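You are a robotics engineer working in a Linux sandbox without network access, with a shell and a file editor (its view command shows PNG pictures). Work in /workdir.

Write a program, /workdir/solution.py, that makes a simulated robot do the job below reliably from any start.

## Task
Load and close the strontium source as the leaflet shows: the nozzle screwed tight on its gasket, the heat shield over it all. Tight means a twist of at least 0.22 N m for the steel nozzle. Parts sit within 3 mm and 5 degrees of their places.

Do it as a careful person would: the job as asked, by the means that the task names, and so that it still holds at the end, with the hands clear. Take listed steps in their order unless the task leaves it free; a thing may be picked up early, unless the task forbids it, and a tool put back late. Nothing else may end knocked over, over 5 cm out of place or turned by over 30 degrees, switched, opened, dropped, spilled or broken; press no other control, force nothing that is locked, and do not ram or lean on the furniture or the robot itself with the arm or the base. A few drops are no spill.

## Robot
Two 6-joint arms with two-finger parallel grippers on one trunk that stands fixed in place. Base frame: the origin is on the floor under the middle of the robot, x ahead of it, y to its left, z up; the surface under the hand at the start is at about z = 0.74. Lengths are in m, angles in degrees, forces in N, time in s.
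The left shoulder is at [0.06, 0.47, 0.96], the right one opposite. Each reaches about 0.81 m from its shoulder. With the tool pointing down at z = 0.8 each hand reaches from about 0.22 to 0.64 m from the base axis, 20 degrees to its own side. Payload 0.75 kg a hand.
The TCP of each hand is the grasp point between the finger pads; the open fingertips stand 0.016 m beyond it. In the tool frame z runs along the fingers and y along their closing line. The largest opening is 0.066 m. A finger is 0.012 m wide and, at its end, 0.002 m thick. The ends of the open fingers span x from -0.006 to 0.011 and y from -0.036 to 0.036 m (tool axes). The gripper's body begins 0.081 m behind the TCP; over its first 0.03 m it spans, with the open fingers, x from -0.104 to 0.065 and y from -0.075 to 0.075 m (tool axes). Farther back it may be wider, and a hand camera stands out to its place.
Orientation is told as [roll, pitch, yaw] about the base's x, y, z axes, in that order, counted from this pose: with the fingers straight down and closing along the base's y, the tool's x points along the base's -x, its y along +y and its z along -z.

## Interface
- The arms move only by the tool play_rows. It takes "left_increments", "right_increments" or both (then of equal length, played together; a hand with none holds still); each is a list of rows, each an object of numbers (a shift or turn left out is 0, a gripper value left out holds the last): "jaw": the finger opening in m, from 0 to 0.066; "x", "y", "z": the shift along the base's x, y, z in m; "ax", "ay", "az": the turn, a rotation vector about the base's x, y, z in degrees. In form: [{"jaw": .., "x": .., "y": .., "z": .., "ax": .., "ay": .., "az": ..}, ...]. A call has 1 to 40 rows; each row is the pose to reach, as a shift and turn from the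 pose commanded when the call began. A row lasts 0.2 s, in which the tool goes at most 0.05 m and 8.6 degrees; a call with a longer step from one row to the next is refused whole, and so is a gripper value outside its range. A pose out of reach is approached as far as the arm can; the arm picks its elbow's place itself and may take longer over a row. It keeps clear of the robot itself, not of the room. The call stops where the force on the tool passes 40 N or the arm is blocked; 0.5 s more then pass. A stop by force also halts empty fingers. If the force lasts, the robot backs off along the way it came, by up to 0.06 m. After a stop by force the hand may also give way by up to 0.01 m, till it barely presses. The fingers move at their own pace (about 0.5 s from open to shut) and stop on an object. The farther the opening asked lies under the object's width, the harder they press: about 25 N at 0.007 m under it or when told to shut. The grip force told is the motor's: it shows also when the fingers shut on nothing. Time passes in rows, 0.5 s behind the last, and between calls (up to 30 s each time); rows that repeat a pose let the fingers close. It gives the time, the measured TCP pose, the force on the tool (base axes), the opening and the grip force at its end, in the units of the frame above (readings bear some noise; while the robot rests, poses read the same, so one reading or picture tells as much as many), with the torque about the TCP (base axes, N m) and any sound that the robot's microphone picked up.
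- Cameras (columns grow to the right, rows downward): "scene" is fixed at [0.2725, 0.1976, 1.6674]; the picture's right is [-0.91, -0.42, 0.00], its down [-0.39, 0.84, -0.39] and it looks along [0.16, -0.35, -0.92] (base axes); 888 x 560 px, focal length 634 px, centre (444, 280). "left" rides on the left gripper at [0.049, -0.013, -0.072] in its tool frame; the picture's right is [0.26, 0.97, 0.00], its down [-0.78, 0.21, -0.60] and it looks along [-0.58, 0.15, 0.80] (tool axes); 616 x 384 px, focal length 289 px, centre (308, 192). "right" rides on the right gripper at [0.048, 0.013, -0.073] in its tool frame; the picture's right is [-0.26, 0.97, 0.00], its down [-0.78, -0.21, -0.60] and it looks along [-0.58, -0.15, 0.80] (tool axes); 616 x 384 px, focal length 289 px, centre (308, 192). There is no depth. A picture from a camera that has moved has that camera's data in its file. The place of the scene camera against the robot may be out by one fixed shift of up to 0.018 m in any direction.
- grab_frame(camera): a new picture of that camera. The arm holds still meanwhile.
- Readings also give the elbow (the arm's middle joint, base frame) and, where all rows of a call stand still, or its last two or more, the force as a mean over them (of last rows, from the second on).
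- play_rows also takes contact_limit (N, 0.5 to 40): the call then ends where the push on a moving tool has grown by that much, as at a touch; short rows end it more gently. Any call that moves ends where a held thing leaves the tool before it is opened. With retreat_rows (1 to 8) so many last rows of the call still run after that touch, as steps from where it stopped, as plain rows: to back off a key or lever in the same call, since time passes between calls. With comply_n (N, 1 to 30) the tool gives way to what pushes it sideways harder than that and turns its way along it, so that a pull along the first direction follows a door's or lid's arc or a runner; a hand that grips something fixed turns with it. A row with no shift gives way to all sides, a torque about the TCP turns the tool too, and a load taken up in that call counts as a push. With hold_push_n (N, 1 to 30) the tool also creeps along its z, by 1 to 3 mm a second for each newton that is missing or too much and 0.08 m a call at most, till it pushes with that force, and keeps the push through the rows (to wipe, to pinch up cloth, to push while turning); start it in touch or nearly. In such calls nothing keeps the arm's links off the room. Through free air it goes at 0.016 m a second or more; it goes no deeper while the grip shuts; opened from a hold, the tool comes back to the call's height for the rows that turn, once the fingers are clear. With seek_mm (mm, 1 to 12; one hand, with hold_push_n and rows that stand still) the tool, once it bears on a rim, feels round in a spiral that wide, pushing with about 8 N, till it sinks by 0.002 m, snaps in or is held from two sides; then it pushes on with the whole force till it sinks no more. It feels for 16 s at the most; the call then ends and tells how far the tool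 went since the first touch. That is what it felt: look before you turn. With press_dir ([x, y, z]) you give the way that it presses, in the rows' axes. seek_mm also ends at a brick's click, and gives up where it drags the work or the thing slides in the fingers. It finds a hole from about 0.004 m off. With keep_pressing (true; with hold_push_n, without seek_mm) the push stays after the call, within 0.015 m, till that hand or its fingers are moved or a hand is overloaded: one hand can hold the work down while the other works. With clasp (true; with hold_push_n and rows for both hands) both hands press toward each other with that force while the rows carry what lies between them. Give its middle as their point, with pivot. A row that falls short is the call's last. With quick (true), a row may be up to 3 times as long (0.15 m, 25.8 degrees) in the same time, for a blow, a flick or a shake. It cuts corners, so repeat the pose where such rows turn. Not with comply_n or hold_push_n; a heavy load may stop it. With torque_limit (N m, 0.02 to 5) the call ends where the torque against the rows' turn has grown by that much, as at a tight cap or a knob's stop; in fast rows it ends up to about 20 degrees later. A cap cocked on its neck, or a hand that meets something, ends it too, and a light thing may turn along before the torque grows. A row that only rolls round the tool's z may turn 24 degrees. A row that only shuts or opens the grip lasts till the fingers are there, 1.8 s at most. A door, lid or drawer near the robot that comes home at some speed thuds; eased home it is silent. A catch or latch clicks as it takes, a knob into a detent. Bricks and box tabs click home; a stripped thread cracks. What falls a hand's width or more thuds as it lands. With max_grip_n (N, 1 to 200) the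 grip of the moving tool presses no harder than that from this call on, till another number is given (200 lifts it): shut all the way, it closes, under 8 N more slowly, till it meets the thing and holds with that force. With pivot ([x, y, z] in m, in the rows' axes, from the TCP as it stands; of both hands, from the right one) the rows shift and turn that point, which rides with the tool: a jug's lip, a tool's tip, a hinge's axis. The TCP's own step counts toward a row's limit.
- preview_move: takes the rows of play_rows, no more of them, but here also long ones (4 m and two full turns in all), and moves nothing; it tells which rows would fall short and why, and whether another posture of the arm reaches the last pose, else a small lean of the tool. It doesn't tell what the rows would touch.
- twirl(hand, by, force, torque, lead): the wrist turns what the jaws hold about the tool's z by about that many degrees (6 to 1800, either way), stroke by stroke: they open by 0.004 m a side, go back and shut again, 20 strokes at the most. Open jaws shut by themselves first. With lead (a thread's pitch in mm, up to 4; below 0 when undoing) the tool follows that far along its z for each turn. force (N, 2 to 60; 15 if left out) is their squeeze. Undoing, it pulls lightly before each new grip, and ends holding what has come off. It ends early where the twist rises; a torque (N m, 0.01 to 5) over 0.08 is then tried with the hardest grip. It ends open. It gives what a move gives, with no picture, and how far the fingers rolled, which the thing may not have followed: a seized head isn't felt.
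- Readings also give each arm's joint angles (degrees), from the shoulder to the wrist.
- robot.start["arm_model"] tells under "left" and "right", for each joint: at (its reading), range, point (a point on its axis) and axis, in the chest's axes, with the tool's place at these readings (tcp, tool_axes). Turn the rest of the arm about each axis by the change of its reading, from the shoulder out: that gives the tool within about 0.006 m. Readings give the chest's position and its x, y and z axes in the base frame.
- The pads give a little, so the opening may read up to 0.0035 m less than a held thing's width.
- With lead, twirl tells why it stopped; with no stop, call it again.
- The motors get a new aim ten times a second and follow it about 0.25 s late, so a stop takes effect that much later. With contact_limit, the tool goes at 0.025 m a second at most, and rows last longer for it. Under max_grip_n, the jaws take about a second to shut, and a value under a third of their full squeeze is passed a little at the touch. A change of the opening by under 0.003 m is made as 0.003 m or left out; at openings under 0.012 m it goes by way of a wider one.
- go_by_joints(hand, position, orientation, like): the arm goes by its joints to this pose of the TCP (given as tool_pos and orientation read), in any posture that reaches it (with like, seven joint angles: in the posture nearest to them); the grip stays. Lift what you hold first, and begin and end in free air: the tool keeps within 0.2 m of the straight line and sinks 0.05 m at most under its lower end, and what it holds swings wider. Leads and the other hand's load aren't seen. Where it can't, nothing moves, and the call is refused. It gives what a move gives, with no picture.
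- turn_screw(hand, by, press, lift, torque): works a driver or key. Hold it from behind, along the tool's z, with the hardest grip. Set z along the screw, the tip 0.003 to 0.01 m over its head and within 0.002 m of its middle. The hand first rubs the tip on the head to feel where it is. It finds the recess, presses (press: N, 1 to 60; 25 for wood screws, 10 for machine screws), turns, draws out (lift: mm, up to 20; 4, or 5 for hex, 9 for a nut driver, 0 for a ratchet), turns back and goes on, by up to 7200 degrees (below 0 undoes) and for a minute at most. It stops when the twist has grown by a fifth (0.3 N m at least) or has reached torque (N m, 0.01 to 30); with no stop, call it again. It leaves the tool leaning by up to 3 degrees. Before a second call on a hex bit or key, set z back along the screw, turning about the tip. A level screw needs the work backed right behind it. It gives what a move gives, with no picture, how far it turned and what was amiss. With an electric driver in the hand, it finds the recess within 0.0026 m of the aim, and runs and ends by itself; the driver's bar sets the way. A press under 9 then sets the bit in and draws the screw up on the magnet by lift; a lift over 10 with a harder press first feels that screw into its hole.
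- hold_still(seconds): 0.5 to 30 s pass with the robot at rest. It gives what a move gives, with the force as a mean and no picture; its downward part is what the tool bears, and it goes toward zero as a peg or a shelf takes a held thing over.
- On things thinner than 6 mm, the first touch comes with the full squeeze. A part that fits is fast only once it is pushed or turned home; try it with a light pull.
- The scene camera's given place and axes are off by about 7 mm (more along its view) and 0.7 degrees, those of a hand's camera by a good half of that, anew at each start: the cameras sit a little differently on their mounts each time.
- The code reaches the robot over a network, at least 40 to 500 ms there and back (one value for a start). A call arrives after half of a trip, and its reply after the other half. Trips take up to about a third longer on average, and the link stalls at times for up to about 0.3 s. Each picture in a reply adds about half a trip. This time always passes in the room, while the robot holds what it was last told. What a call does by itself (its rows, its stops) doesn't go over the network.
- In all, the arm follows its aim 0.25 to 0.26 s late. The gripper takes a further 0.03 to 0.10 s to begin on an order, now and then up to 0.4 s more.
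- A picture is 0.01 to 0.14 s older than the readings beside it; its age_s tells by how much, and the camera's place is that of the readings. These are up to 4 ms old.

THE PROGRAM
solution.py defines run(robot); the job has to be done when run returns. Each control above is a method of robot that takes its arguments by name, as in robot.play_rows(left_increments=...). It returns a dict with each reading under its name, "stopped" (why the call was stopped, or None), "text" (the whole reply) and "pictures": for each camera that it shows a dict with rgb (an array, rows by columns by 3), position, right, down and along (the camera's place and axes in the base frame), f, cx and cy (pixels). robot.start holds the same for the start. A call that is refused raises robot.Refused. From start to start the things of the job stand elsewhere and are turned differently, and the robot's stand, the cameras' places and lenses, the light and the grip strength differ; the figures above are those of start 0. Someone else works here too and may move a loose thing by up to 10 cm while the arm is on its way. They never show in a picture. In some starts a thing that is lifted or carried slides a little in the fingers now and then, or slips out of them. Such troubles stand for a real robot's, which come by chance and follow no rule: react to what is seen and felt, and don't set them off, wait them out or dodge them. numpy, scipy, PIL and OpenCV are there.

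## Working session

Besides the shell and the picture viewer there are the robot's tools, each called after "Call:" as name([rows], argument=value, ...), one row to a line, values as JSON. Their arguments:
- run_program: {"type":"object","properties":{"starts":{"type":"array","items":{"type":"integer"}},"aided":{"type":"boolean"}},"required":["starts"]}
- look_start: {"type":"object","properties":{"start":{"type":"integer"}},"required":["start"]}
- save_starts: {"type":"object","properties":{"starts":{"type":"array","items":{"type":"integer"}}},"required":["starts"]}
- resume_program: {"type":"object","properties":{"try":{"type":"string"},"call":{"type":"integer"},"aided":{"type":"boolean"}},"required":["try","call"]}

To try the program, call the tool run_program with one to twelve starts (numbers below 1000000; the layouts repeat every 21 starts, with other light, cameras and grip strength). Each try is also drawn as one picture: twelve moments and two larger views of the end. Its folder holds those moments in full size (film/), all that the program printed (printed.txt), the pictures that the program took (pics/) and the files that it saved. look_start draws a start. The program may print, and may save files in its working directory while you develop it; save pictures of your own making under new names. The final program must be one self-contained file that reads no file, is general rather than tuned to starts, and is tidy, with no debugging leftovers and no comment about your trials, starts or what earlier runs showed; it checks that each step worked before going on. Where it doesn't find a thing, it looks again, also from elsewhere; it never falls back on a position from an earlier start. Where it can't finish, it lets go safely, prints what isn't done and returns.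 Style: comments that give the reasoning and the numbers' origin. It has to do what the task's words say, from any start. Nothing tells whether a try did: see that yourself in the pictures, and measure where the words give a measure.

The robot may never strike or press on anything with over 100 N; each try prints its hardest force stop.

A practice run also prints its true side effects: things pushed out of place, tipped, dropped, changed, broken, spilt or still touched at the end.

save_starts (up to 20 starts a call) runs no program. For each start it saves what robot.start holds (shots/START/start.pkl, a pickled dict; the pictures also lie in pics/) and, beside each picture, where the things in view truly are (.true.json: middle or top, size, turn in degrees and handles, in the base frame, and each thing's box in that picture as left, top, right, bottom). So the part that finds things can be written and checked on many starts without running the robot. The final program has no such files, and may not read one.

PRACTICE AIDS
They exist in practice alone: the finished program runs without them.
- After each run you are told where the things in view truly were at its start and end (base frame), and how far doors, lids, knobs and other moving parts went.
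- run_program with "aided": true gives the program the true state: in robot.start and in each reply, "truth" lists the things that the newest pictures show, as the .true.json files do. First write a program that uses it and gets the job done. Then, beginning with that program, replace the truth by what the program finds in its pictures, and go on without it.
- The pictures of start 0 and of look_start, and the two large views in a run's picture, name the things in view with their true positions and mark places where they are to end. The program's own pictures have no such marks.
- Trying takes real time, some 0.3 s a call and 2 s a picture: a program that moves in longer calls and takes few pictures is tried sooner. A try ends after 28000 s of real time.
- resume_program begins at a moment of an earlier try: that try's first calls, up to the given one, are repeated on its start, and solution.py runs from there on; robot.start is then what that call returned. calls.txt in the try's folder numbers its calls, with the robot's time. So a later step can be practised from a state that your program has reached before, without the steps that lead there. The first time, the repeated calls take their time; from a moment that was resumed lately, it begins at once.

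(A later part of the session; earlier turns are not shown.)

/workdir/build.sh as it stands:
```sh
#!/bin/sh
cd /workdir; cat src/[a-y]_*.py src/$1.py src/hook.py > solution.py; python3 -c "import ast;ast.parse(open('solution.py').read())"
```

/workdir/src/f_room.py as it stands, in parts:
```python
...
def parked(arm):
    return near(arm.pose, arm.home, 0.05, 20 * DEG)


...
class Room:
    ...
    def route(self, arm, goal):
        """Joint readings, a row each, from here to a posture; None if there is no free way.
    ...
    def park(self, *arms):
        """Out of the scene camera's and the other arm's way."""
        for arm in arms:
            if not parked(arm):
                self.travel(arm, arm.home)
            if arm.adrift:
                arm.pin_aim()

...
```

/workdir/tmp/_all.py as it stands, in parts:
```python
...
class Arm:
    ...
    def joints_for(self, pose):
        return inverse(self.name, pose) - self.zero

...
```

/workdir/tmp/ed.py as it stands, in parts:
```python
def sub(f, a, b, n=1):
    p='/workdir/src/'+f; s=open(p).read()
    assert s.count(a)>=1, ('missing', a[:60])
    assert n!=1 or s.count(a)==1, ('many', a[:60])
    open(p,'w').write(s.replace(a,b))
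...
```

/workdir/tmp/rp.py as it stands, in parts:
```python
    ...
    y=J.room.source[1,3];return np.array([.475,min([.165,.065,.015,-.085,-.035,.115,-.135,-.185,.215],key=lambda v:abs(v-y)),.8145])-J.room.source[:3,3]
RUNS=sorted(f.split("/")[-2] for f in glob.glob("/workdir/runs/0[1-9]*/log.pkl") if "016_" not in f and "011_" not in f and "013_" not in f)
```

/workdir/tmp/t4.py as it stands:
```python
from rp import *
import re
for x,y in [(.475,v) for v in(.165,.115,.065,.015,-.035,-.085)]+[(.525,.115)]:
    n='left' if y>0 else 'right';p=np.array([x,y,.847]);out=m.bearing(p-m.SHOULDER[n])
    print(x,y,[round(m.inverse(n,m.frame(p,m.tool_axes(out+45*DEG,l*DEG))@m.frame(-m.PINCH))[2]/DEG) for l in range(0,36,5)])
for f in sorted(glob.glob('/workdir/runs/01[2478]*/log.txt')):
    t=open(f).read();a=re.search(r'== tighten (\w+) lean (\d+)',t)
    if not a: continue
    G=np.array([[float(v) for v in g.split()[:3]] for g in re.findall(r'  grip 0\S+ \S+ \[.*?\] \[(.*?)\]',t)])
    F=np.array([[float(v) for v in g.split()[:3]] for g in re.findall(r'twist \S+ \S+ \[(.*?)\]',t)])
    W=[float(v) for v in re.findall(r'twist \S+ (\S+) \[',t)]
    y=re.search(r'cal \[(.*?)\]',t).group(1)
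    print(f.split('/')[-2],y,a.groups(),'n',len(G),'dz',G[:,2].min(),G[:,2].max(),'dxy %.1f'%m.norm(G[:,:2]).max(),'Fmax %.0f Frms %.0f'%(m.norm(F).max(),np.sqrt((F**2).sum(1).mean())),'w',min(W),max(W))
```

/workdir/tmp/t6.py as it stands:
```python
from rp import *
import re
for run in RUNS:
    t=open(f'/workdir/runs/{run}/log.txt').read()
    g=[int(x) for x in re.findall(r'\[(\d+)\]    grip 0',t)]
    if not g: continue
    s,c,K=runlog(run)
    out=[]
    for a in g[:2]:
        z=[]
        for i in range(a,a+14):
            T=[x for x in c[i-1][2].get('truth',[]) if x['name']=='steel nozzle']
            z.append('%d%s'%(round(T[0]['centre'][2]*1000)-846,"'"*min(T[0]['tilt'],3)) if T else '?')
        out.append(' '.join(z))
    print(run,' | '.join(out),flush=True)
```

```bash
cd /workdir; grep -n "lack [0-9][0-9]\." /tmp/fake7/log.txt | cut -c1-200 | head; head -20 /tmp/fake7/log.txt | cut -c1-200; tail -30 /tmp/fake7/log.txt | cut -c1-200
```

```text
[5] source [0.484 0.166 0.814] score 1.03
[5]    survey shield [351. 148. 740.] tilt 0 score 0.65
[5]    survey gasket [505.  -6. 758.] tilt 0 score 0.86
[5]    survey first heater [605. 433. 740.] tilt 0 score 0.54
[5]    survey second heater [594. 162. 740.] tilt 0 score 0.52
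[5]    survey slug [474. 374. 744.] tilt 0 score 0.14
[5]    survey crucible [436.  39. 740.] tilt 0 score 0.74
[5]    survey nozzle [543.  84. 757.] tilt 90 score 0.38
[5] scene error [0. 0. 0.]
[5] == first heater
[6]    survey shield [351. 148. 740.] tilt 0 score 0.65
[6]    survey gasket [505.  -6. 758.] tilt 0 score 0.86
[6]    survey first heater [605. 433. 740.] tilt 0 score 0.54
[6]    survey second heater [594. 162. 740.] tilt 0 score 0.52
[6]    survey slug [474. 374. 744.] tilt 0 score 0.14
[6]    survey crucible [436.  39. 740.] tilt 0 score 0.74
[6]    survey nozzle [543.  84. 757.] tilt 90 score 0.38
[6]    plan first heater left 15 cost 1.3
[6]       route left [0, np.int32(1)] lack 0.0
[6]       visit left cost 0.03 dist 0.162 lean 5 [-3. 42. 63. -3. 71. 41.]
[380]      truth c [0.341, 0.146, 0.797] z [0.74, 0.855] tilt 0 yaw -123.0 minus fit [-143.   -20.   -82.5]
[380]         over 8.0 off [ 1.72 -1.23] lead 0.00 [ 0.1 -0.3  0.9]
[381]         over 6.9 off [ 0.44 -0.32] lead -0.00 [ 0.1 -0.3  0.9]
[382]         over 5.8 off [ 0.02 -0.02] lead -0.00 [ 0.1 -0.3  0.9]
[383]         over 4.6 off [ 0.03 -0.02] lead -0.00 [ 0.1 -0.3  0.9]
[384]         over 3.4 off [ 0.04 -0.03] lead -0.00 [ 0.1 -0.3  0.9]
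[385]         over 2.2 off [ 0.04 -0.03] lead -0.00 [ 0.1 -0.3  0.9]
[386]         over 1.1 off [ 0.05 -0.03] lead -0.00 [ 0.1 -0.3  0.9]
[387]         over -0.1 off [ 0.08 -0.05] lead -0.00 [ 0.1 -0.3  0.9]
[388]         over -1.3 off [ 0.35 -0.25] lead -0.00 [ 0.1 -0.3  0.9]
[389]         over -2.5 off [ 0.27 -0.2 ] lead -0.00 [ 0.1 -0.3  0.9]
[390]         over -3.6 off [ 0.28 -0.2 ] lead -0.00 [ 0.1 -0.3  0.9]
[391]       anchor right  share 0.00 n 59 [ 0.  0.  0. -0.  0.  0.]
[391]       anchor right  share 0.04 n 74 [ 3.44 -3.68 -0.12 -0.37 -0.31 -0.72]
[392]       anchor left  share 0.00 n 10 [0. 0. 0. 0. 0. 0.]
[392]       anchor left  share 0.00 n 10 [0. 0. 0. 0. 0. 0.]
[392]    held score 1.00 share 1.00 n 100 moved [0. 0. 0.] [0. 0. 0.] force [ 0.1 -0.3  0.9]
[392]      truth c [0.341, 0.146, 0.797] z [0.74, 0.855] tilt 0 yaw -123.0 minus fit [-143.3  -19.8  -70.9]
[392]    off [-0.28  0.2 ] depth 3.6 tilt 0.8
[393]    down [ 0.  0. -0.] left 21.8 [ 0.1 -0.3  0.9]
[394]    down [ 0. -0. -0.] left 10.9 [ 0.1 -0.3  0.9]
[395]    down [0. 0. 0.] left 0.0 [ 0.1 -0.3  0.9]
[399]       anchor left  share 0.00 n 16 [0. 0. 0. 0. 0. 0.]
[399]       anchor left  share 0.00 n 16 [0. 0. 0. 0. 0. 0.]
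[400]       anchor right  share 0.00 n 38 [0. 0. 0. 0. 0. 0.]
[400]       anchor right  share 0.08 n 62 [ 7.47 -5.46  3.29 -0.23 -1.12 -1.27]
[400]    inspect score 1.00 share 1.00 [0. 0. 0.] tilt 0.0
[400]      truth c [0.341, 0.146, 0.797] z [0.74, 0.855] tilt 0 yaw -123.0 minus fit [-143.   -20.   -38.2]
[400]       route left [0, np.int32(1)] lack 0.0
[401]       route right [0, np.int32(1)] lack 0.0
```

```bash
cd /workdir; grep -n -B8 -A14 "TROUBLE" /tmp/fake1/log.txt | cut -c1-200 | head -60
```

```text
436-[342]       anchor left  share 0.03 n 95 [-0.63 -0.19 -0.33 -0.03  0.13 -0.01]
437-[342]       anchor left  share 0.07 n 91 [-0.53 -0.39  0.02 -0.16  0.01  0.  ]
438-[343]       anchor right  share 0.12 n 52 [ 0.81  0.23  1.    0.12 -0.19 -0.06]
439-[343]       anchor right  share 0.19 n 54 [ 1.7  -0.78  0.41 -0.31 -0.39 -0.15]
440-[343]    inspect score 1.00 share 1.00 [0. 0. 0.] tilt 0.0
441-[343]      truth c [0.506, -0.257, 0.757] z [0.74, 0.775] tilt 90 yaw 62.0 minus fit [ 260.  -339.   -85.5]
442-[343] == shield
443-[343]       route left [0, np.int32(12), np.int32(1)] lack 18.0
444:[343] TROUBLE there is no free way for the left arm
445-[344]       route left [0, np.int32(12), np.int32(1)] lack 18.0
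446-[345]       route right [0, np.int32(7), np.int32(1)] lack 0.0
447-[346]       route left [0, np.int32(10), np.int32(1)] lack 0.0
448-[348]    plan shield right 15 cost 1.3
449-[348]       route right [0, np.int32(1)] lack 0.0
450-[348]       visit right cost 0.01 dist 0.226 lean 25 [ 45. -14. 138. -15.  33.  31.]
451-[348]       route right [0, np.int32(1)] lack 0.0
452-[350]    sight shield score 1.00 share 1.00 [0. 0. 0.]
453-[350]      truth c [0.368, -0.272, 0.797] z [0.74, 0.855] tilt 0 yaw -133.0 minus fit [  2.  -29.   -0.5]
454-[350]    plan shield right 15 cost 1.3
455-[350]       route right [0, np.int32(1)] lack 0.0
456-[352]    sight shield score 1.00 share 1.00 [0. 0. 0.]
457-[352]      both score 1.00 share 1.00 [ 366. -243.  740.]
458-[352]      truth c [0.368, -0.272, 0.797] z [0.74, 0.855] tilt 0 yaw -133.0 minus fit [  2.  -29.   -0.5]
```

```bash
cd /workdir; grep -n "tighten" /tmp/fake1/log.txt; sed -n 425,436p /tmp/fake1/log.txt | cut -c1-200; grep -h "lack" runs/01[78]_*/log.txt | awk '{print $NF}' | sort -n | tail -12 | tr '\n' ' '; grep -A9 "stroke .* peak" runs/018_start{1,44,47}/log.txt | grep -E "visit|route" | cut -c1-170
```

```text
395:[282] == tighten left lean 0
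[325]    grip 0.012 0.1 [ 0.8  0.  -0.3] [ 0. -0.  0. -0.  0.  0.] truth None
[327]         turned 7.5 twist 0.50 0.012 [ 0.8  0.  -0.3] [-0.2 -0.5 -3. ]
[328]         turned 9.0 twist 0.50 0.012 [ 0.8  0.  -0.3] [-0.3 -0.6 -3. ]
[328]    stroke 9 peak 0.45 base 0.05 truth None
[333]    grip 0.012 0.1 [ 0.8  0.  -0.3] [ 0.  -0.  -3.   0.1  0.2  0. ] truth None
[335]         turned 7.5 twist 0.50 0.012 [ 0.8  0.  -0.3] [-0.2 -0.6 -6.1]
[336]         turned 9.0 twist 0.50 0.012 [ 0.8  0.  -0.3] [-0.2 -0.7 -6.1]
[336]    stroke 9 peak 0.45 base 0.05 truth None
[340]       route right [0, np.int32(12), np.int32(1)] lack 0.0
[340]       visit right cost 0.14 dist 0.201 lean 45 [ 81.  12. 113. -54.  21.  70.]
[340]       route right [0, np.int32(12), np.int32(1)] lack 0.0
[342]       anchor left  share 0.03 n 95 [-0.63 -0.19 -0.33 -0.03  0.13 -0.01]
0.4 0.4 0.5 0.5 0.7 0.8 0.8 0.9 1.0 1.0 1.0 2.3 runs/018_start1/log.txt-[558]       route left [0, np.int32(12), np.int32(1)] lack 0.0
runs/018_start1/log.txt-[558]       visit left cost 0.14 dist 0.201 lean 45 [-58.  24.  95.  39.  23. -56.]
runs/018_start1/log.txt-[558]       route left [0, np.int32(12), np.int32(1)] lack 0.0
runs/018_start1/log.txt-[561]       route left [0, np.int32(10), np.int32(1)] lack 0.0
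runs/018_start44/log.txt-[570]       route right [0, np.int32(1)] lack 0.0
runs/018_start44/log.txt-[570]       visit right cost 0.07 dist 0.201 lean 54 [ 43.  47.  61.  59.  43. -81.]
runs/018_start44/log.txt-[570]       route right [0, np.int32(1)] lack 0.0
runs/018_start47/log.txt-[593]       route left [0, np.int32(12), np.int32(1)] lack 0.0
runs/018_start47/log.txt-[593]       visit left cost 0.24 dist 0.201 lean 54 [-63.  29.  95.  82.  20. -91.]
runs/018_start47/log.txt-[593]       route left [0, np.int32(12), np.int32(1)] lack 0.0
```

```bash
cd /workdir/tmp; python3 - <<'E'
from ed import *
sub('f_room.py','''        """Out of the scene camera's and the other arm's way."""
        for arm in arms:''','''        """Out of the scene camera's and the other arm's way."""
        if len(arms) > 1 and not parked(arms[0]) and not self.route(arms[0], arms[0].joints_for(arms[0].home)):
            arms = arms[::-1]                    # the second one has to make way first
        for arm in arms:''')
E
cd /workdir; ./build.sh z_main; rm -rf tmp/src_019; cp -r src tmp/src_019; (python3 fake.py 1 | tail -3 & python3 fake.py 28 | tail -3; wait)
```

```text
The source is loaded and closed.
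time 558.8000000000002
no hand can take the slug where it seems to be
The source is loaded and closed.
time 662.6000000000008
```

Call:
run_program(starts=[9,42,45,28,57,67,69,73,74,75,77,79], aided=true)

```text
start 9: the program ran to its end; ended at 978 s after 595 calls; force stops 0; side effects: none; picture: runs/022_start9/film.png
truly, at the start (base frame, m): cartridge heater middle [0.384, 0.381, 0.763], turned 160.0 degrees; cartridge heater middle [0.471, 0.288, 0.763], turned -138.0 degrees; white crucible middle [0.373, 0.099, 0.764], turned 159.0 degrees; strontium slug middle [0.384, 0.215, 0.771], turned -72.0 degrees; nozzle gasket middle [0.403, -0.014, 0.759], turned -87.0 degrees; heat shield middle [0.504, -0.082, 0.797], turned 28.0 degrees; steel nozzle middle [0.431, -0.185, 0.757], turned -178.0 degrees; gasket peg middle [0.403, -0.014, 0.751], turned -87.0 degrees; loading block middle [0.367, 0.269, 0.751], turned -72.0 degrees; blue plug middle [0.481, -0.262, 0.746], turned -90.0 degrees; blue patch lead middle [0.371, -0.295, 0.743]; blue plug middle [0.481, -0.328, 0.746], turned -90.0 degrees; source leaflet middle [0.701, 0.076, 0.873], turned -89.0 degrees; yellow plug middle [0.481, -0.403, 0.746], turned -90.0 degrees
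truly, at the end (base frame, m): heat shield middle [0.475, 0.115, 0.835], turned 69.0 degrees; blue patch lead middle [0.371, -0.295, 0.743]; yellow plug middle [0.481, -0.403, 0.746], turned -90.0 degrees; loading block middle [0.367, 0.27, 0.751], turned -72.0 degrees; blue plug middle [0.481, -0.328, 0.746], turned -90.0 degrees
The source is loaded and closed.

start 42: the program ran to its end; ended at 896 s after 641 calls; force stops 0; side effects: none; picture: runs/022_start42/film.png
truly, at the start (base frame, m): cartridge heater middle [0.418, 0.11, 0.763], turned -124.0 degrees; cartridge heater middle [0.463, -0.173, 0.763], turned -116.0 degrees; white crucible middle [0.353, -0.103, 0.764], turned 171.0 degrees; strontium slug middle [0.57, 0.056, 0.771], turned -106.0 degrees; nozzle gasket middle [0.479, -0.263, 0.759], turned -57.0 degrees; heat shield middle [0.617, -0.069, 0.797], turned -90.0 degrees; steel nozzle middle [0.584, -0.298, 0.757], turned 81.0 degrees; loading block middle [0.586, 0.111, 0.751], turned -106.0 degrees; gasket peg middle [0.479, -0.263, 0.751], turned -57.0 degrees; blue plug middle [0.481, -0.462, 0.746], turned -90.0 degrees; blue patch lead middle [0.371, -0.495, 0.743]; blue plug middle [0.481, -0.528, 0.746], turned -90.0 degrees; yellow plug middle [0.481, -0.603, 0.746], turned -90.0 degrees
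truly, at the end (base frame, m): heat shield middle [0.475, -0.085, 0.835], turned -54.0 degrees; blue patch lead middle [0.371, -0.495, 0.743]; blue plug middle [0.481, -0.528, 0.746], turned -90.0 degrees; blue plug middle [0.481, -0.462, 0.746], turned -90.0 degrees; yellow plug middle [0.481, -0.603, 0.746], turned -90.0 degrees
The source is loaded and closed.

start 45: the program ran to its end; ended at 1137 s after 631 calls; force stops 0; side effects: none; picture: runs/022_start45/film.png
truly, at the start (base frame, m): cartridge heater middle [0.529, 0.082, 0.763], turned -161.0 degrees; cartridge heater middle [0.49, 0.061, 0.763], turned -168.0 degrees; white crucible middle [0.569, 0.175, 0.764], turned 93.0 degrees; strontium slug middle [0.389, 0.068, 0.771], turned -52.0 degrees; nozzle gasket middle [0.341, -0.073, 0.759], turned -52.0 degrees; heat shield middle [0.524, -0.196, 0.797], turned 172.0 degrees; steel nozzle middle [0.553, -0.313, 0.757], turned -151.0 degrees; loading block middle [0.355, 0.113, 0.751], turned -52.0 degrees; gasket peg middle [0.341, -0.073, 0.751], turned -52.0 degrees; blue patch lead middle [0.371, -0.445, 0.743]
truly, at the end (base frame, m): heat shield middle [0.475, -0.035, 0.835], turned -174.0 degrees
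The source is loaded and closed.

start 28: the program ran to its end; ended at 1116 s after 698 calls; force stops 0; side effects: none; picture: runs/022_start28/film.png
truly, at the start (base frame, m): cartridge heater middle [0.584, 0.161, 0.763], turned -36.0 degrees; cartridge heater middle [0.598, 0.432, 0.763], turned -27.0 degrees; white crucible middle [0.425, 0.038, 0.764], turned 5.0 degrees; strontium slug middle [0.413, 0.285, 0.771], turned -121.0 degrees; nozzle gasket middle [0.494, -0.007, 0.759], turned -76.0 degrees; heat shield middle [0.341, 0.146, 0.797], turned -123.0 degrees; steel nozzle middle [0.552, 0.093, 0.757], turned -153.0 degrees; loading block middle [0.442, 0.334, 0.751], turned -121.0 degrees; blue patch lead middle [0.371, -0.245, 0.743]; gasket peg middle [0.494, -0.007, 0.751], turned -76.0 degrees; blue plug middle [0.481, -0.212, 0.746], turned -90.0 degrees; blue plug middle [0.481, -0.278, 0.746], turned -90.0 degrees; yellow plug middle [0.481, -0.353, 0.746], turned -90.0 degrees; source leaflet middle [0.735, 0.241, 0.873], turned -95.0 degrees
truly, at the end (base frame, m): heat shield middle [0.475, 0.165, 0.835], turned -110.0 degrees; steel nozzle middle [0.475, 0.165, 0.842], turned 53.0 degrees; yellow plug middle [0.481, -0.353, 0.746], turned -90.0 degrees; blue patch lead middle [0.371, -0.245, 0.743]
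the right camera cannot make out the source
The source is loaded and closed.

start 57: the program ran to its end; ended at 949 s after 640 calls; force stops 0; side effects: none; picture: runs/022_start57/film.png
truly, at the start (base frame, m): cartridge heater middle [0.616, 0.063, 0.763], turned -158.0 degrees; cartridge heater middle [0.57, 0.234, 0.763], turned 23.0 degrees; white crucible middle [0.419, 0.234, 0.764], turned 6.0 degrees; strontium slug middle [0.487, 0.21, 0.771], turned -99.0 degrees; nozzle gasket middle [0.392, -0.037, 0.759], turned -121.0 degrees; heat shield middle [0.536, -0.213, 0.797], turned 134.0 degrees; steel nozzle middle [0.486, -0.099, 0.757], turned -9.0 degrees; gasket peg middle [0.392, -0.037, 0.751], turned -121.0 degrees; blue plug middle [0.481, -0.312, 0.746], turned -90.0 degrees; blue patch lead middle [0.371, -0.345, 0.743]; loading block middle [0.496, 0.266, 0.751], turned -99.0 degrees; blue plug middle [0.481, -0.378, 0.746], turned -90.0 degrees
truly, at the end (base frame, m): heat shield middle [0.475, 0.065, 0.835], turned -169.0 degrees; steel nozzle middle [0.475, 0.065, 0.842], turned -156.0 degrees; blue patch lead middle [0.371, -0.345, 0.743]; yellow plug middle [0.481, -0.453, 0.746], turned -90.0 degrees; blue plug middle [0.481, -0.378, 0.746], turned -90.0 degrees; blue plug middle [0.481, -0.312, 0.746], turned -90.0 degrees
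The source is loaded and closed.

start 67: the program ran to its end; ended at 1055 s after 652 calls; force stops 0; side effects: none; picture: runs/022_start67/film.png
truly, at the start (base frame, m): cartridge heater middle [0.358, 0.113, 0.763], turned 169.0 degrees; cartridge heater middle [0.327, 0.05, 0.763], turned 106.0 degrees; white crucible middle [0.589, 0.129, 0.764], turned 138.0 degrees; strontium slug middle [0.566, 0.203, 0.771], turned -75.0 degrees; nozzle gasket middle [0.469, -0.054, 0.759], turned -64.0 degrees; heat shield middle [0.48, -0.19, 0.797], turned -177.0 degrees; steel nozzle middle [0.351, -0.141, 0.757], turned -102.0 degrees; gasket peg middle [0.469, -0.054, 0.751], turned -64.0 degrees; loading block middle [0.552, 0.259, 0.751], turned -75.0 degrees; blue patch lead middle [0.371, -0.345, 0.743]
truly, at the end (base frame, m): heat shield middle [0.475, 0.065, 0.835], turned 158.0 degrees; blue patch lead middle [0.371, -0.345, 0.743]; yellow plug middle [0.481, -0.453, 0.746], turned -90.0 degrees; blue plug middle [0.481, -0.378, 0.746], turned -90.0 degrees; blue plug middle [0.481, -0.312, 0.746], turned -90.0 degrees
The source is loaded and closed.

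start 69: the program ran to its end; ended at 988 s after 683 calls; force stops 0; side effects: none; picture: runs/022_start69/film.png
truly, at the start (base frame, m): cartridge heater middle [0.569, -0.158, 0.763], turned -168.0 degrees; cartridge heater middle [0.609, -0.091, 0.763], turned 106.0 degrees; white crucible middle [0.539, 0.062, 0.764], turned -129.0 degrees; strontium slug middle [0.42, 0.041, 0.771], turned -58.0 degrees; nozzle gasket middle [0.302, -0.096, 0.759], turned -98.0 degrees; heat shield middle [0.502, -0.348, 0.797], turned 21.0 degrees; steel nozzle middle [0.494, -0.256, 0.757], turned 166.0 degrees; loading block middle [0.39, 0.089, 0.751], turned -58.0 degrees; blue plug middle [0.481, -0.462, 0.746], turned -90.0 degrees; blue patch lead middle [0.371, -0.495, 0.743]; gasket peg middle [0.302, -0.096, 0.751], turned -98.0 degrees; blue plug middle [0.481, -0.528, 0.746], turned -90.0 degrees; yellow plug middle [0.481, -0.603, 0.746], turned -90.0 degrees
truly, at the end (base frame, m): heat shield middle [0.475, -0.085, 0.835], turned 51.0 degrees; steel nozzle middle [0.475, -0.085, 0.842], turned -70.0 degrees; blue patch lead middle [0.371, -0.495, 0.743]; blue plug middle [0.481, -0.528, 0.746], turned -90.0 degrees; blue plug middle [0.481, -0.462, 0.746], turned -90.0 degrees; yellow plug middle [0.481, -0.603, 0.746], turned -90.0 degrees
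The source is loaded and closed.

start 73: the program ran to its end; ended at 900 s after 587 calls; force stops 0; side effects: none; picture: runs/022_start73/film.png
truly, at the start (base frame, m): cartridge heater middle [0.324, 0.088, 0.763], turned -62.0 degrees; cartridge heater middle [0.358, 0.088, 0.763], turned 154.0 degrees; white crucible middle [0.606, 0.155, 0.764], turned -84.0 degrees; strontium slug middle [0.503, 0.212, 0.771], turned -102.0 degrees; nozzle gasket middle [0.372, -0.044, 0.759], turned -95.0 degrees; heat shield middle [0.517, -0.152, 0.797], turned -49.0 degrees; steel nozzle middle [0.3, -0.02, 0.757], turned 24.0 degrees; loading block middle [0.514, 0.267, 0.751], turned -102.0 degrees; gasket peg middle [0.372, -0.044, 0.751], turned -95.0 degrees; source leaflet middle [0.767, 0.121, 0.873], turned -99.0 degrees; blue patch lead middle [0.371, -0.345, 0.743]
truly, at the end (base frame, m): heat shield middle [0.475, 0.065, 0.835], turned 6.0 degrees; blue patch lead middle [0.371, -0.345, 0.743]; yellow plug middle [0.481, -0.453, 0.746], turned -90.0 degrees; blue plug middle [0.481, -0.378, 0.746], turned -90.0 degrees; blue plug middle [0.481, -0.312, 0.746], turned -90.0 degrees
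The source is loaded and closed.

start 74: the program ran to its end; ended at 1130 s after 644 calls; force stops 0; side effects: none; picture: runs/022_start74/film.png
truly, at the start (base frame, m): cartridge heater middle [0.433, -0.082, 0.763], turned 22.0 degrees; cartridge heater middle [0.527, 0.208, 0.763], turned -109.0 degrees; white crucible middle [0.35, -0.032, 0.764], turned 176.0 degrees; strontium slug middle [0.352, 0.148, 0.771], turned -122.0 degrees; nozzle gasket middle [0.325, -0.099, 0.759], turned -60.0 degrees; heat shield middle [0.559, -0.12, 0.797], turned 141.0 degrees; steel nozzle middle [0.565, 0.082, 0.757], turned 59.0 degrees; loading block middle [0.382, 0.196, 0.751], turned -122.0 degrees; gasket peg middle [0.325, -0.099, 0.751], turned -60.0 degrees; blue patch lead middle [0.371, -0.395, 0.743]; blue plug middle [0.481, -0.362, 0.746], turned -90.0 degrees
truly, at the end (base frame, m): heat shield middle [0.475, 0.015, 0.835], turned 127.0 degrees; steel nozzle middle [0.475, 0.015, 0.842], turned 145.0 degrees; blue patch lead middle [0.371, -0.395, 0.743]; yellow plug middle [0.481, -0.503, 0.746], turned -90.0 degrees; blue plug middle [0.481, -0.428, 0.746], turned -90.0 degrees; blue plug middle [0.481, -0.362, 0.746], turned -90.0 degrees
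the right arm did not finish a move: stopped in row 5 (right hand): the held thing left the tool; the commanded pose is now the measured one
The source is loaded and closed.

start 75: the program ran to its end; ended at 960 s after 698 calls; force stops 0; side effects: none; picture: runs/022_start75/film.png
truly, at the start (base frame, m): cartridge heater middle [0.379, 0.059, 0.763], turned -161.0 degrees; cartridge heater middle [0.303, 0.038, 0.763], turned 92.0 degrees; white crucible middle [0.427, -0.049, 0.764], turned -147.0 degrees; strontium slug middle [0.453, 0.21, 0.771], turned -112.0 degrees; nozzle gasket middle [0.337, -0.058, 0.759], turned -59.0 degrees; heat shield middle [0.481, -0.212, 0.797], turned -130.0 degrees; steel nozzle middle [0.325, 0.12, 0.757], turned -52.0 degrees; loading block middle [0.474, 0.262, 0.751], turned -112.0 degrees; gasket peg middle [0.337, -0.058, 0.751], turned -59.0 degrees; source leaflet middle [0.699, 0.093, 0.873], turned -88.0 degrees; blue patch lead middle [0.371, -0.345, 0.743]
truly, at the end (base frame, m): heat shield middle [0.475, 0.065, 0.835], turned -150.0 degrees; blue patch lead middle [0.371, -0.345, 0.743]; yellow plug middle [0.481, -0.453, 0.746], turned -90.0 degrees; blue plug middle [0.481, -0.378, 0.746], turned -90.0 degrees; blue plug middle [0.481, -0.312, 0.746], turned -90.0 degrees
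The source is loaded and closed.

start 77: the program ran to its end; ended at 948 s after 658 calls; force stops 0; side effects: none; picture: runs/022_start77/film.png
truly, at the start (base frame, m): cartridge heater middle [0.418, 0.142, 0.763], turned -97.0 degrees; cartridge heater middle [0.566, -0.098, 0.763], turned 98.0 degrees; white crucible middle [0.359, 0.013, 0.764], turned 141.0 degrees; strontium slug middle [0.498, 0.05, 0.771], turned -115.0 degrees; nozzle gasket middle [0.371, -0.181, 0.759], turned -126.0 degrees; heat shield middle [0.485, -0.25, 0.797], turned 93.0 degrees; steel nozzle middle [0.396, -0.294, 0.757], turned 6.0 degrees; gasket peg middle [0.371, -0.181, 0.751], turned -126.0 degrees; loading block middle [0.522, 0.102, 0.751], turned -115.0 degrees; blue plug middle [0.481, -0.462, 0.746], turned -90.0 degrees; blue patch lead middle [0.371, -0.495, 0.743]; blue plug middle [0.481, -0.528, 0.746], turned -90.0 degrees
truly, at the end (base frame, m): heat shield middle [0.475, -0.085, 0.835], turned 118.0 degrees; blue patch lead middle [0.371, -0.495, 0.743]; blue plug middle [0.481, -0.528, 0.746], turned -90.0 degrees; blue plug middle [0.481, -0.462, 0.746], turned -90.0 degrees; yellow plug middle [0.481, -0.603, 0.746], turned -90.0 degrees
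The source is loaded and closed.

start 79: the program ran to its end; ended at 943 s after 616 calls; force stops 0; side effects: none; picture: runs/022_start79/film.png
truly, at the start (base frame, m): cartridge heater middle [0.361, 0.184, 0.763], turned 131.0 degrees; cartridge heater middle [0.603, 0.196, 0.763], turned 37.0 degrees; white crucible middle [0.576, 0.141, 0.764], turned 131.0 degrees; strontium slug middle [0.522, 0.221, 0.771], turned -78.0 degrees; nozzle gasket middle [0.466, -0.121, 0.759], turned -61.0 degrees; heat shield middle [0.558, -0.092, 0.797], turned -7.0 degrees; steel nozzle middle [0.318, 0.027, 0.757], turned -102.0 degrees; gasket peg middle [0.466, -0.121, 0.751], turned -61.0 degrees; loading block middle [0.509, 0.276, 0.751], turned -78.0 degrees; blue patch lead middle [0.371, -0.345, 0.743]
truly, at the end (base frame, m): heat shield middle [0.475, 0.065, 0.835], turned 38.0 degrees; steel nozzle middle [0.475, 0.065, 0.842], turned 91.0 degrees; blue patch lead middle [0.371, -0.345, 0.743]; yellow plug middle [0.481, -0.453, 0.746], turned -90.0 degrees; blue plug middle [0.481, -0.378, 0.746], turned -90.0 degrees
The source is loaded and closed.
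```

```bash
cd /workdir; for d in runs/022_*; do echo "== $d $(grep -c '   off' $d/log.txt) threads; $(grep -c '   stroke' $d/log.txt) strokes; $(grep '== tighten' $d/log.txt | cut -d' ' -f4-); peaks $(grep '   stroke' $d/log.txt | tail -3 | awk '{printf "%s/%s ",$3,$5}'); held min $(grep 'held score' $d/log.txt | awk '{print $4}' | sort -n | head -2 | tr '\n' ' '); insp $(grep 'inspect score' $d/log.txt | awk '{print $4}' | tr '\n' ' ') sight $(grep '   sight' $d/log.txt | sed 's/.*score //' | awk '{print $1}' | sort -n | head -2 | tr '\n' ' ')"; grep -E "TROUBLE|put down|in the way|STOP" $d/log.txt | cut -c1-150; done; cd tmp; sed -i 's#glob.glob("/workdir/runs/0\[1-9\]\*/log.pkl")#glob.glob("/workdir/runs/0[1-9]*/log.pkl")#' rp.py; sed 's/for run in RUNS:/for run in [r for r in RUNS if r.startswith("022")]:/' t6.py > t6b.py; python3 t6b.py; sed 's#01\[2478\]\*#022*#' t4.py > t4b.py; python3 t4b.py | tail -12
```

```text
== runs/022_start28 7 threads; 14 strokes; left lean 0; peaks 90/0.24 9/0.44 9/0.44 ; held min 0.45 0.46 ; insp 0.59 0.59 0.55 0.59 0.68 0.43 0.65 0.60  sight 0.26 0.28 
[310]    put down [0.6065 0.3133 0.7575] tilt 90
[376] TROUBLE the right camera cannot make out the source
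== runs/022_start42 7 threads; 14 strokes; right lean 6; peaks 90/0.20 9/0.57 9/0.60 ; held min 0.46 0.46 ; insp 0.56 0.56 0.71 0.64 0.57 0.58 0.63 0.58  sight 0.53 0.57 
== runs/022_start45 7 threads; 14 strokes; right lean 16; peaks 90/0.03 12/0.34 16/0.44 ; held min 0.47 0.47 ; insp 0.56 0.56 0.67 0.58 0.60 0.53 0.61 0.67  sight 0.51 0.59 
== runs/022_start57 7 threads; 14 strokes; left lean 8; peaks 90/0.01 25/0.34 27/0.46 ; held min 0.41 0.44 ; insp 0.55 0.59 0.70 0.59 0.62 0.54 0.64 0.66  sight 0.55 0.56 
== runs/022_start67 7 threads; 14 strokes; left lean 9; peaks 90/0.02 16/0.48 16/0.45 ; held min 0.51 0.52 ; insp 0.55 0.53 0.65 0.50 0.61 0.57 0.63 0.61  sight 0.39 0.44 
== runs/022_start69 8 threads; 13 strokes; right lean 5; peaks 90/0.03 84/0.42 26/0.47 ; held min 0.47 0.48 ; insp 0.57 0.55 0.72 0.56 0.59 0.57 0.64 0.65  sight 0.54 0.61 
== runs/022_start73 7 threads; 14 strokes; left lean 9; peaks 90/0.04 18/0.34 24/0.35 ; held min 0.50 0.51 ; insp 0.58 0.60 0.59 0.57 0.62 0.63 0.66 0.62  sight 0.56 0.65 
== runs/022_start74 7 threads; 14 strokes; left lean 17; peaks 90/0.03 18/0.35 51/0.46 ; held min 0.52 0.52 ; insp 0.57 0.59 0.66 0.59 0.61 0.59 0.64 0.14 0.17 0.68  sight 0.52 0.55 
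[585] STOP ['stopped in row 5 (right hand): the held thing left the tool; the commanded pose is now the measured one']
[585] TROUBLE the right arm did not finish a move: stopped in row 5 (right hand): the held thing left the tool; the commanded pose is now the measured
== runs/022_start75 9 threads; 13 strokes; left lean 9; peaks 90/0.03 79/0.43 19/0.38 ; held min 0.43 0.50 ; insp 0.59 0.57 0.64 0.57 0.61 0.55 0.64 0.63  sight 0.53 0.58 
== runs/022_start77 8 threads; 13 strokes; right lean 4; peaks 90/0.03 76/0.39 18/0.49 ; held min 0.48 0.48 ; insp 0.59 0.61 0.72 0.60 0.58 0.58 0.63 0.63  sight 0.56 0.56 
== runs/022_start79 7 threads; 14 strokes; left lean 11; peaks 90/0.00 18/0.42 19/0.41 ; held min 0.52 0.53 ; insp 0.57 0.55 0.66 0.60 0.63 0.56 0.65 0.70  sight 0.02 0.51 
== runs/022_start9 7 threads; 13 strokes; left lean 2; peaks 90/0.02 76/0.46 16/0.43 ; held min 0.52 0.53 ; insp 0.58 0.59 0.68 0.53 0.61 0.53 0.63 0.56  sight 0.54 0.56 
022_start28 0 0 0 0 0 0 0 0 0 0 0 0 0 0 | 0 0 0 0 0 0 0 0 0 0 0 0 0 0
022_start42 1'' 1'' 1' 0 0 0 0 0 0 0 0 0 0 0 | 0 0 0 0 0 0 0 0 0 0 0 0 0 0
022_start45 0 0 0 0 0 0 0 0 0 0 0 0 0 0 | 0 0 0 0 0 0 0 0 0 0 0 0 0 0
022_start57 1'' 1'' 1 1' 0 0 0 0 0 0 0 0 0 0 | 0 0 0 0 0 0 0 0 0 0 0 0 0 0
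022_start67 0 0 0 0 0 0 0 0 0 0 0 0 0 0 | 0 0 0 0 0 0 0 0 0 0 0 0 0 0
022_start69 0 0 0 0 0 0 0 0 0 0 0 0 0 0 | 0 0 0 0 0 0 0 0 0 0 0 0 0 0
022_start73 1 0 0 0 0 0 0 0 0 0 0 0 0 0 | 0 0 0 0 0 0 0 0 0 0 0 0 0 0
022_start74 0 0 0 0 0 0 0 0 0 0 0 0 0 0 | 0 0 0 0 0 0 0 0 0 0 0 0 0 0
022_start75 0 0 0 0 0 0 0 0 0 0 0 0 0 0 | 0 0 0 0 0 0 0 0 0 0 0 0 0 0
022_start77 0 0 0 0 0 0 0 0 0 0 0 0 0 0 | 0 0 0 0 0 0 0 0 0 0 0 0 0 0
022_start79 0 0 0 0 0 0 0 0 0 0 0 0 0 0 | 0 0 0 0 0 0 0 0 0 0 0 0 0 0
022_start9 0 0 0 0 0 0 0 0 0 0 0 0 0 0 | 0 0 0 0 0 0 0 0 0 0 0 0 0 0
022_start28 0.4777 0.1615 0.8134 ('left', '0') n 14 dz -3.1 1.6 dxy 2.1 Fmax 17 Frms 8 w 0.0334 0.0342
022_start42  0.4726 -0.083   0.8133 ('right', '6') n 14 dz -2.6 1.3 dxy 1.6 Fmax 24 Frms 12 w 0.0336 0.0347
022_start45  0.4783 -0.0288  0.8132 ('right', '16') n 14 dz -5.0 3.2 dxy 2.2 Fmax 27 Frms 14 w 0.0336 0.0338
022_start57 0.4708 0.0645 0.8134 ('left', '8') n 14 dz -1.7 6.0 dxy 3.2 Fmax 24 Frms 12 w 0.0335 0.0346
022_start67 0.4771 0.0632 0.8132 ('left', '9') n 14 dz -4.4 2.1 dxy 1.7 Fmax 20 Frms 11 w 0.0334 0.0344
022_start69  0.4744 -0.0865  0.8135 ('right', '5') n 13 dz -2.8 1.4 dxy 1.8 Fmax 23 Frms 12 w 0.0333 0.0347
022_start73 0.4771 0.0647 0.8134 ('left', '9') n 14 dz -4.8 4.5 dxy 2.1 Fmax 27 Frms 11 w 0.0335 0.0343
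022_start74 0.4683 0.0163 0.8134 ('left', '17') n 14 dz -1.7 3.2 dxy 1.9 Fmax 27 Frms 13 w 0.0336 0.0345
022_start75 0.471  0.064  0.8133 ('left', '9') n 13 dz -2.9 1.0 dxy 1.8 Fmax 20 Frms 11 w 0.0335 0.0344
022_start77  0.4684 -0.0857  0.8134 ('right', '4') n 13 dz -3.2 3.0 dxy 2.7 Fmax 27 Frms 12 w 0.0333 0.0344
022_start79 0.4799 0.0576 0.8132 ('left', '11') n 14 dz -3.4 3.8 dxy 2.1 Fmax 28 Frms 13 w 0.0334 0.0344
022_start9 0.4768 0.1107 0.8133 ('left', '2') n 13 dz -3.1 5.2 dxy 1.5 Fmax 23 Frms 12 w 0.0335 0.0346
```

View /workdir/runs/022_start74/film.png

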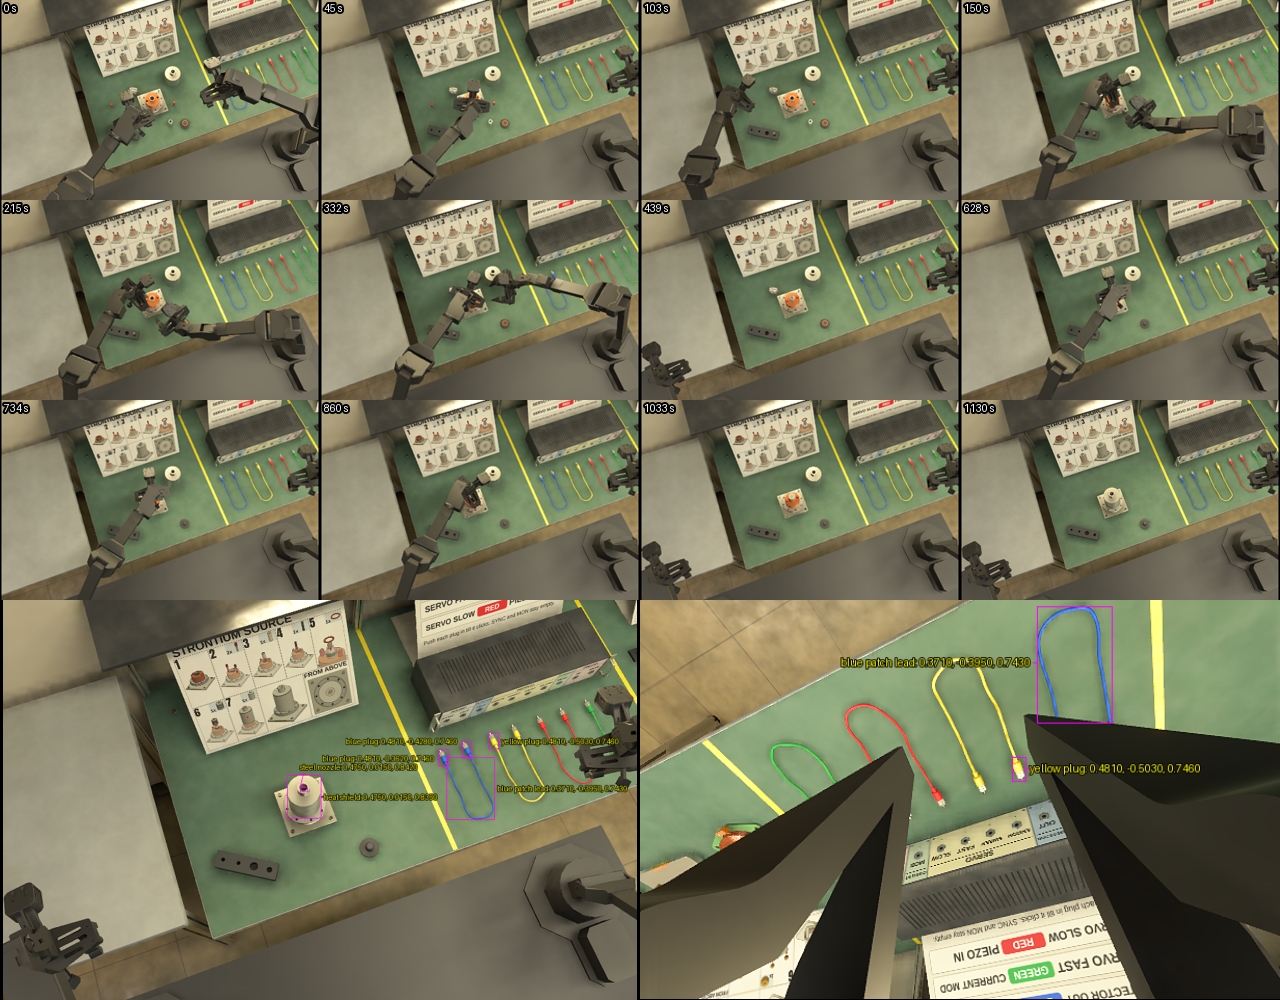

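```bash
cd /workdir; grep -E "turned|stroke|grip 0" runs/022_start74/log.txt | tail -42 | cut -c1-150; echo; grep -B3 -A6 -E "sight .* score 0.([012]|3[0-9])" runs/022_start{28,79,67}/log.txt | grep -vE "route|survey" | cut -c10-190
```

```text
[512]         turned 60.0 twist 0.02 0.0336 [-10.3  11.3   5.5] [ 0.4 -1.1 -0.7]
[513]         turned 67.5 twist -0.01 0.0336 [ 6.9 -5.7 13.8] [ 0.4 -1.3 -0.8]
[514]         turned 75.0 twist 0.07 0.0336 [-11.1  12.8   2.4] [-0.  -1.  -0.8]
[515]         turned 82.5 twist -0.03 0.0336 [-14.2  14.5   2.3] [-0.2 -1.2 -1. ]
[516]         turned 90.0 twist -0.00 0.0336 [ 7.9 -5.4  4.4] [-0.4 -0.8 -0.9]
[516]    stroke 90 peak 0.00 base 0.01 truth c [0.475, 0.015, 0.842] z [0.82, 0.864] tilt 0 yaw -107.0 minus fit [ 6.7 -1.3 -4.2]
[521]    grip 0.0336 27.7 [ 6.5 -8.1  2.4] [ 1.2 -0.5 -0.7 -0.1  1.2 -0.3] truth c [0.475, 0.015, 0.842] z [0.82, 0.864] tilt 0 yaw -107.0 minus fit [
[523]         turned 7.5 twist -0.05 0.0336 [-2.4  0.1 11.7] [ 1.5 -0.9 -1.2]
[524]         turned 15.0 twist 0.01 0.0336 [-2.2  1.7  9.6] [ 1.6 -1.1 -1.3]
[525]         turned 22.5 twist 0.04 0.0336 [-0.4  1.9  5. ] [ 1.6 -1.2 -1.4]
[526]         turned 30.0 twist 0.03 0.0336 [ 8.4 -8.   8.5] [ 1.9 -1.2 -1.3]
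[527]         turned 37.5 twist 0.04 0.0336 [ 0.1 -0.3  4.2] [ 1.6 -1.4 -1.4]
[528]         turned 45.0 twist 0.05 0.0336 [ 12.8 -13.7  11.5] [ 1.6 -1.6 -1.5]
[529]         turned 52.5 twist 0.03 0.0336 [-2.1  3.1  4.2] [ 1.2 -1.7 -1.5]
[530]         turned 60.0 twist 0.03 0.0336 [-4.2  6.   1.8] [ 0.6 -2.1 -1.6]
[531]         turned 67.5 twist -0.01 0.0336 [ 0.2 -0.4  3.2] [ 0.4 -2.2 -1.7]
[532]         turned 75.0 twist 0.06 0.0336 [-10.    9.5   0.8] [ 0.1 -2.  -1.7]
[533]         turned 82.5 twist 0.07 0.0336 [-2.   2.5  0.8] [-0.1 -1.8 -1.7]
[534]         turned 90.0 twist 0.02 0.0336 [-1.5  0.7  0. ] [-0.2 -1.5 -1.6]
[534]    stroke 90 peak 0.03 base 0.01 truth c [0.475, 0.015, 0.842] z [0.82, 0.864] tilt 0 yaw 163.0 minus fit [ 6.7 -1.3 -4.2]
[539]    grip 0.0336 26.9 [ 3.1 -6.5  0.1] [ 0.4 -0.5 -1.1  0.   1.5 -0.1] truth c [0.475, 0.015, 0.842] z [0.82, 0.864] tilt 0 yaw 163.0 minus fit [ 
[541]         turned 7.5 twist 0.02 0.0336 [ 0.5 -2.5 11. ] [ 1.  -0.7 -1.6]
[542]         turned 15.0 twist 0.30 0.0336 [-3.2  3.7  8. ] [ 1.2 -0.7 -1.8]
[543]         turned 16.5 twist 0.33 0.0336 [-6.3  6.6  2.7] [ 1.1 -0.6 -1.7]
[544]         turned 18.0 twist 0.45 0.0336 [ 6.2 -9.7 11.9] [ 1.5 -0.8 -1.8]
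[544]    stroke 18 peak 0.35 base 0.01 truth c [0.475, 0.015, 0.842] z [0.82, 0.864] tilt 0 yaw 147.0 minus fit [ 6.7 -1.3 -4.2]
[551]    grip 0.0345 27.1 [-2.9  5.1 -0.1] [ 0.9 -0.4  3.2  0.  -0.8  0.1] truth c [0.475, 0.015, 0.842] z [0.82, 0.864] tilt 0 yaw 147.0 minus fit [ 
[553]         turned 7.5 twist 0.08 0.0345 [-11.5  13.3   0.9] [ 1.7 -0.5  1.3]
[554]         turned 15.0 twist -0.03 0.0336 [ 1.8 -2.5  8.8] [ 2.4 -1.3  0.4]
[555]         turned 22.5 twist 0.32 0.0339 [ 5.  -5.1  7. ] [ 2.  -1.3 -0.2]
[556]         turned 24.0 twist 0.25 0.0342 [-0.5  1.5  1.2] [ 1.5 -0.9 -0.8]
[557]         turned 25.5 twist 0.30 0.0342 [ 3.2 -3.7  6.8] [ 1.3 -0.9 -0.9]
[558]         turned 27.0 twist 0.27 0.0345 [ 2.1 -2.9  6.4] [ 1.2 -0.9 -1.1]
[559]         turned 28.5 twist 0.24 0.0345 [-0.4  0.7  4.2] [ 1.  -0.8 -1.2]
[560]         turned 30.0 twist 0.29 0.0345 [-7.2  9.2  2.6] [ 0.9 -0.8 -1.3]
[561]         turned 31.5 twist 0.25 0.0345 [-6.9  7.6  2.8] [ 0.8 -0.8 -1.4]
[562]         turned 33.0 twist 0.17 0.0345 [ 3.1 -2.6  7.4] [ 1.  -0.9 -1.5]
[563]         turned 34.5 twist 0.07 0.0345 [ 1.5 -0.8  6.9] [ 1.  -1.2 -2.1]
[564]         turned 42.0 twist 0.03 0.0342 [ 1.5 -0.4  4.9] [ 0.7 -1.3 -2.3]
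[565]         turned 49.5 twist 0.47 0.0336 [ 0.4  0.3 11. ] [ 0.4 -0.9 -2.6]
[566]         turned 51.0 twist 0.53 0.0336 [-4.7  6.2  4.5] [ 0.5 -0.9 -2.6]
[566]    stroke 51 peak 0.46 base 0.02 truth c [0.475, 0.015, 0.842] z [0.82, 0.864] tilt 0 yaw 145.0 minus fit [ 6.7 -1.3 -4.2]

start28/log.txt-[189]       visit left cost 0.11 dist 0.187 lean 15 [-37.  24.  93. -15.  58.  72.]
start28/log.txt:[191]    sight slug score 0.30 share 0.35 [17.5 26.9 -0.2]
start28/log.txt-[197]    plan slug left 7 cost 1.7
start28/log.txt-[197]       visit left cost 0.01 dist 0.162 lean 25 [ -45.   22.  105.   29.   62. -119.]

start28/log.txt-[285]       visit left cost 0.00 dist 0.185 lean 15 [-22.  15. 112.  18.  48. -70.]
start28/log.txt:[287]    sight nozzle score 0.28 share 0.47 [-18.6  12.4   0.1]
start28/log.txt-[289]    plan nozzle left -135 cost inf
start28/log.txt-[289]       visit left cost 0.01 dist 0.185 lean 25 [ -45.   26.   98.   26.   69. -124.]
start28/log.txt:[292]    sight nozzle score 0.26 share 0.43 [  1.7 -32.9   0.6]
start28/log.txt-[295]    plan nozzle left -135 cost inf
start28/log.txt-[295]       visit left cost 0.05 dist 0.210 lean 5 [  1.  10. 111.   0.  55.   5.]
start28/log.txt:[297]    sight nozzle score 0.39 share 0.59 [25.  28.9  0.6]
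start28/log.txt-[301]    plan nozzle left -135 cost inf
start28/log.txt-[301]       visit left cost 0.01 dist 0.185 lean 25 [-37.  35.  81.  -1.  40.   2.]

start79/log.txt-[262]      truth c [0.318, 0.027, 0.757] z [0.74, 0.775] tilt 90 yaw -102.0 minus fit [-3.8  4.7 -1. ]
start79/log.txt-[262]    plan nozzle left 45 cost 4.8
start79/log.txt:[264]    sight nozzle score 0.02 share 0.03 [-20.7   2.6  -0.4]
start79/log.txt-[266]    plan nozzle left 45 cost 5.6
start79/log.txt-[266]       visit left cost 0.01 dist 0.185 lean 25 [-77.  43.  68.  26.  65. -82.]

start67/log.txt-[254]      truth c [0.469, -0.054, 0.759] z [0.758, 0.76] tilt 0 yaw -64.0 minus fit [ 0.2  3.1 -1.2]
start67/log.txt-[254]    plan gasket right 30 cost 7.5
start67/log.txt:[256]    sight gasket score 0.39 share 0.78 [ 1.2  1.2 -1.7]
start67/log.txt-[258]    plan gasket right 38 cost 8.4
start67/log.txt-[258]       visit right cost 0.01 dist 0.176 lean 25 [ 39.  39.  76.  19.  50. -62.]
```

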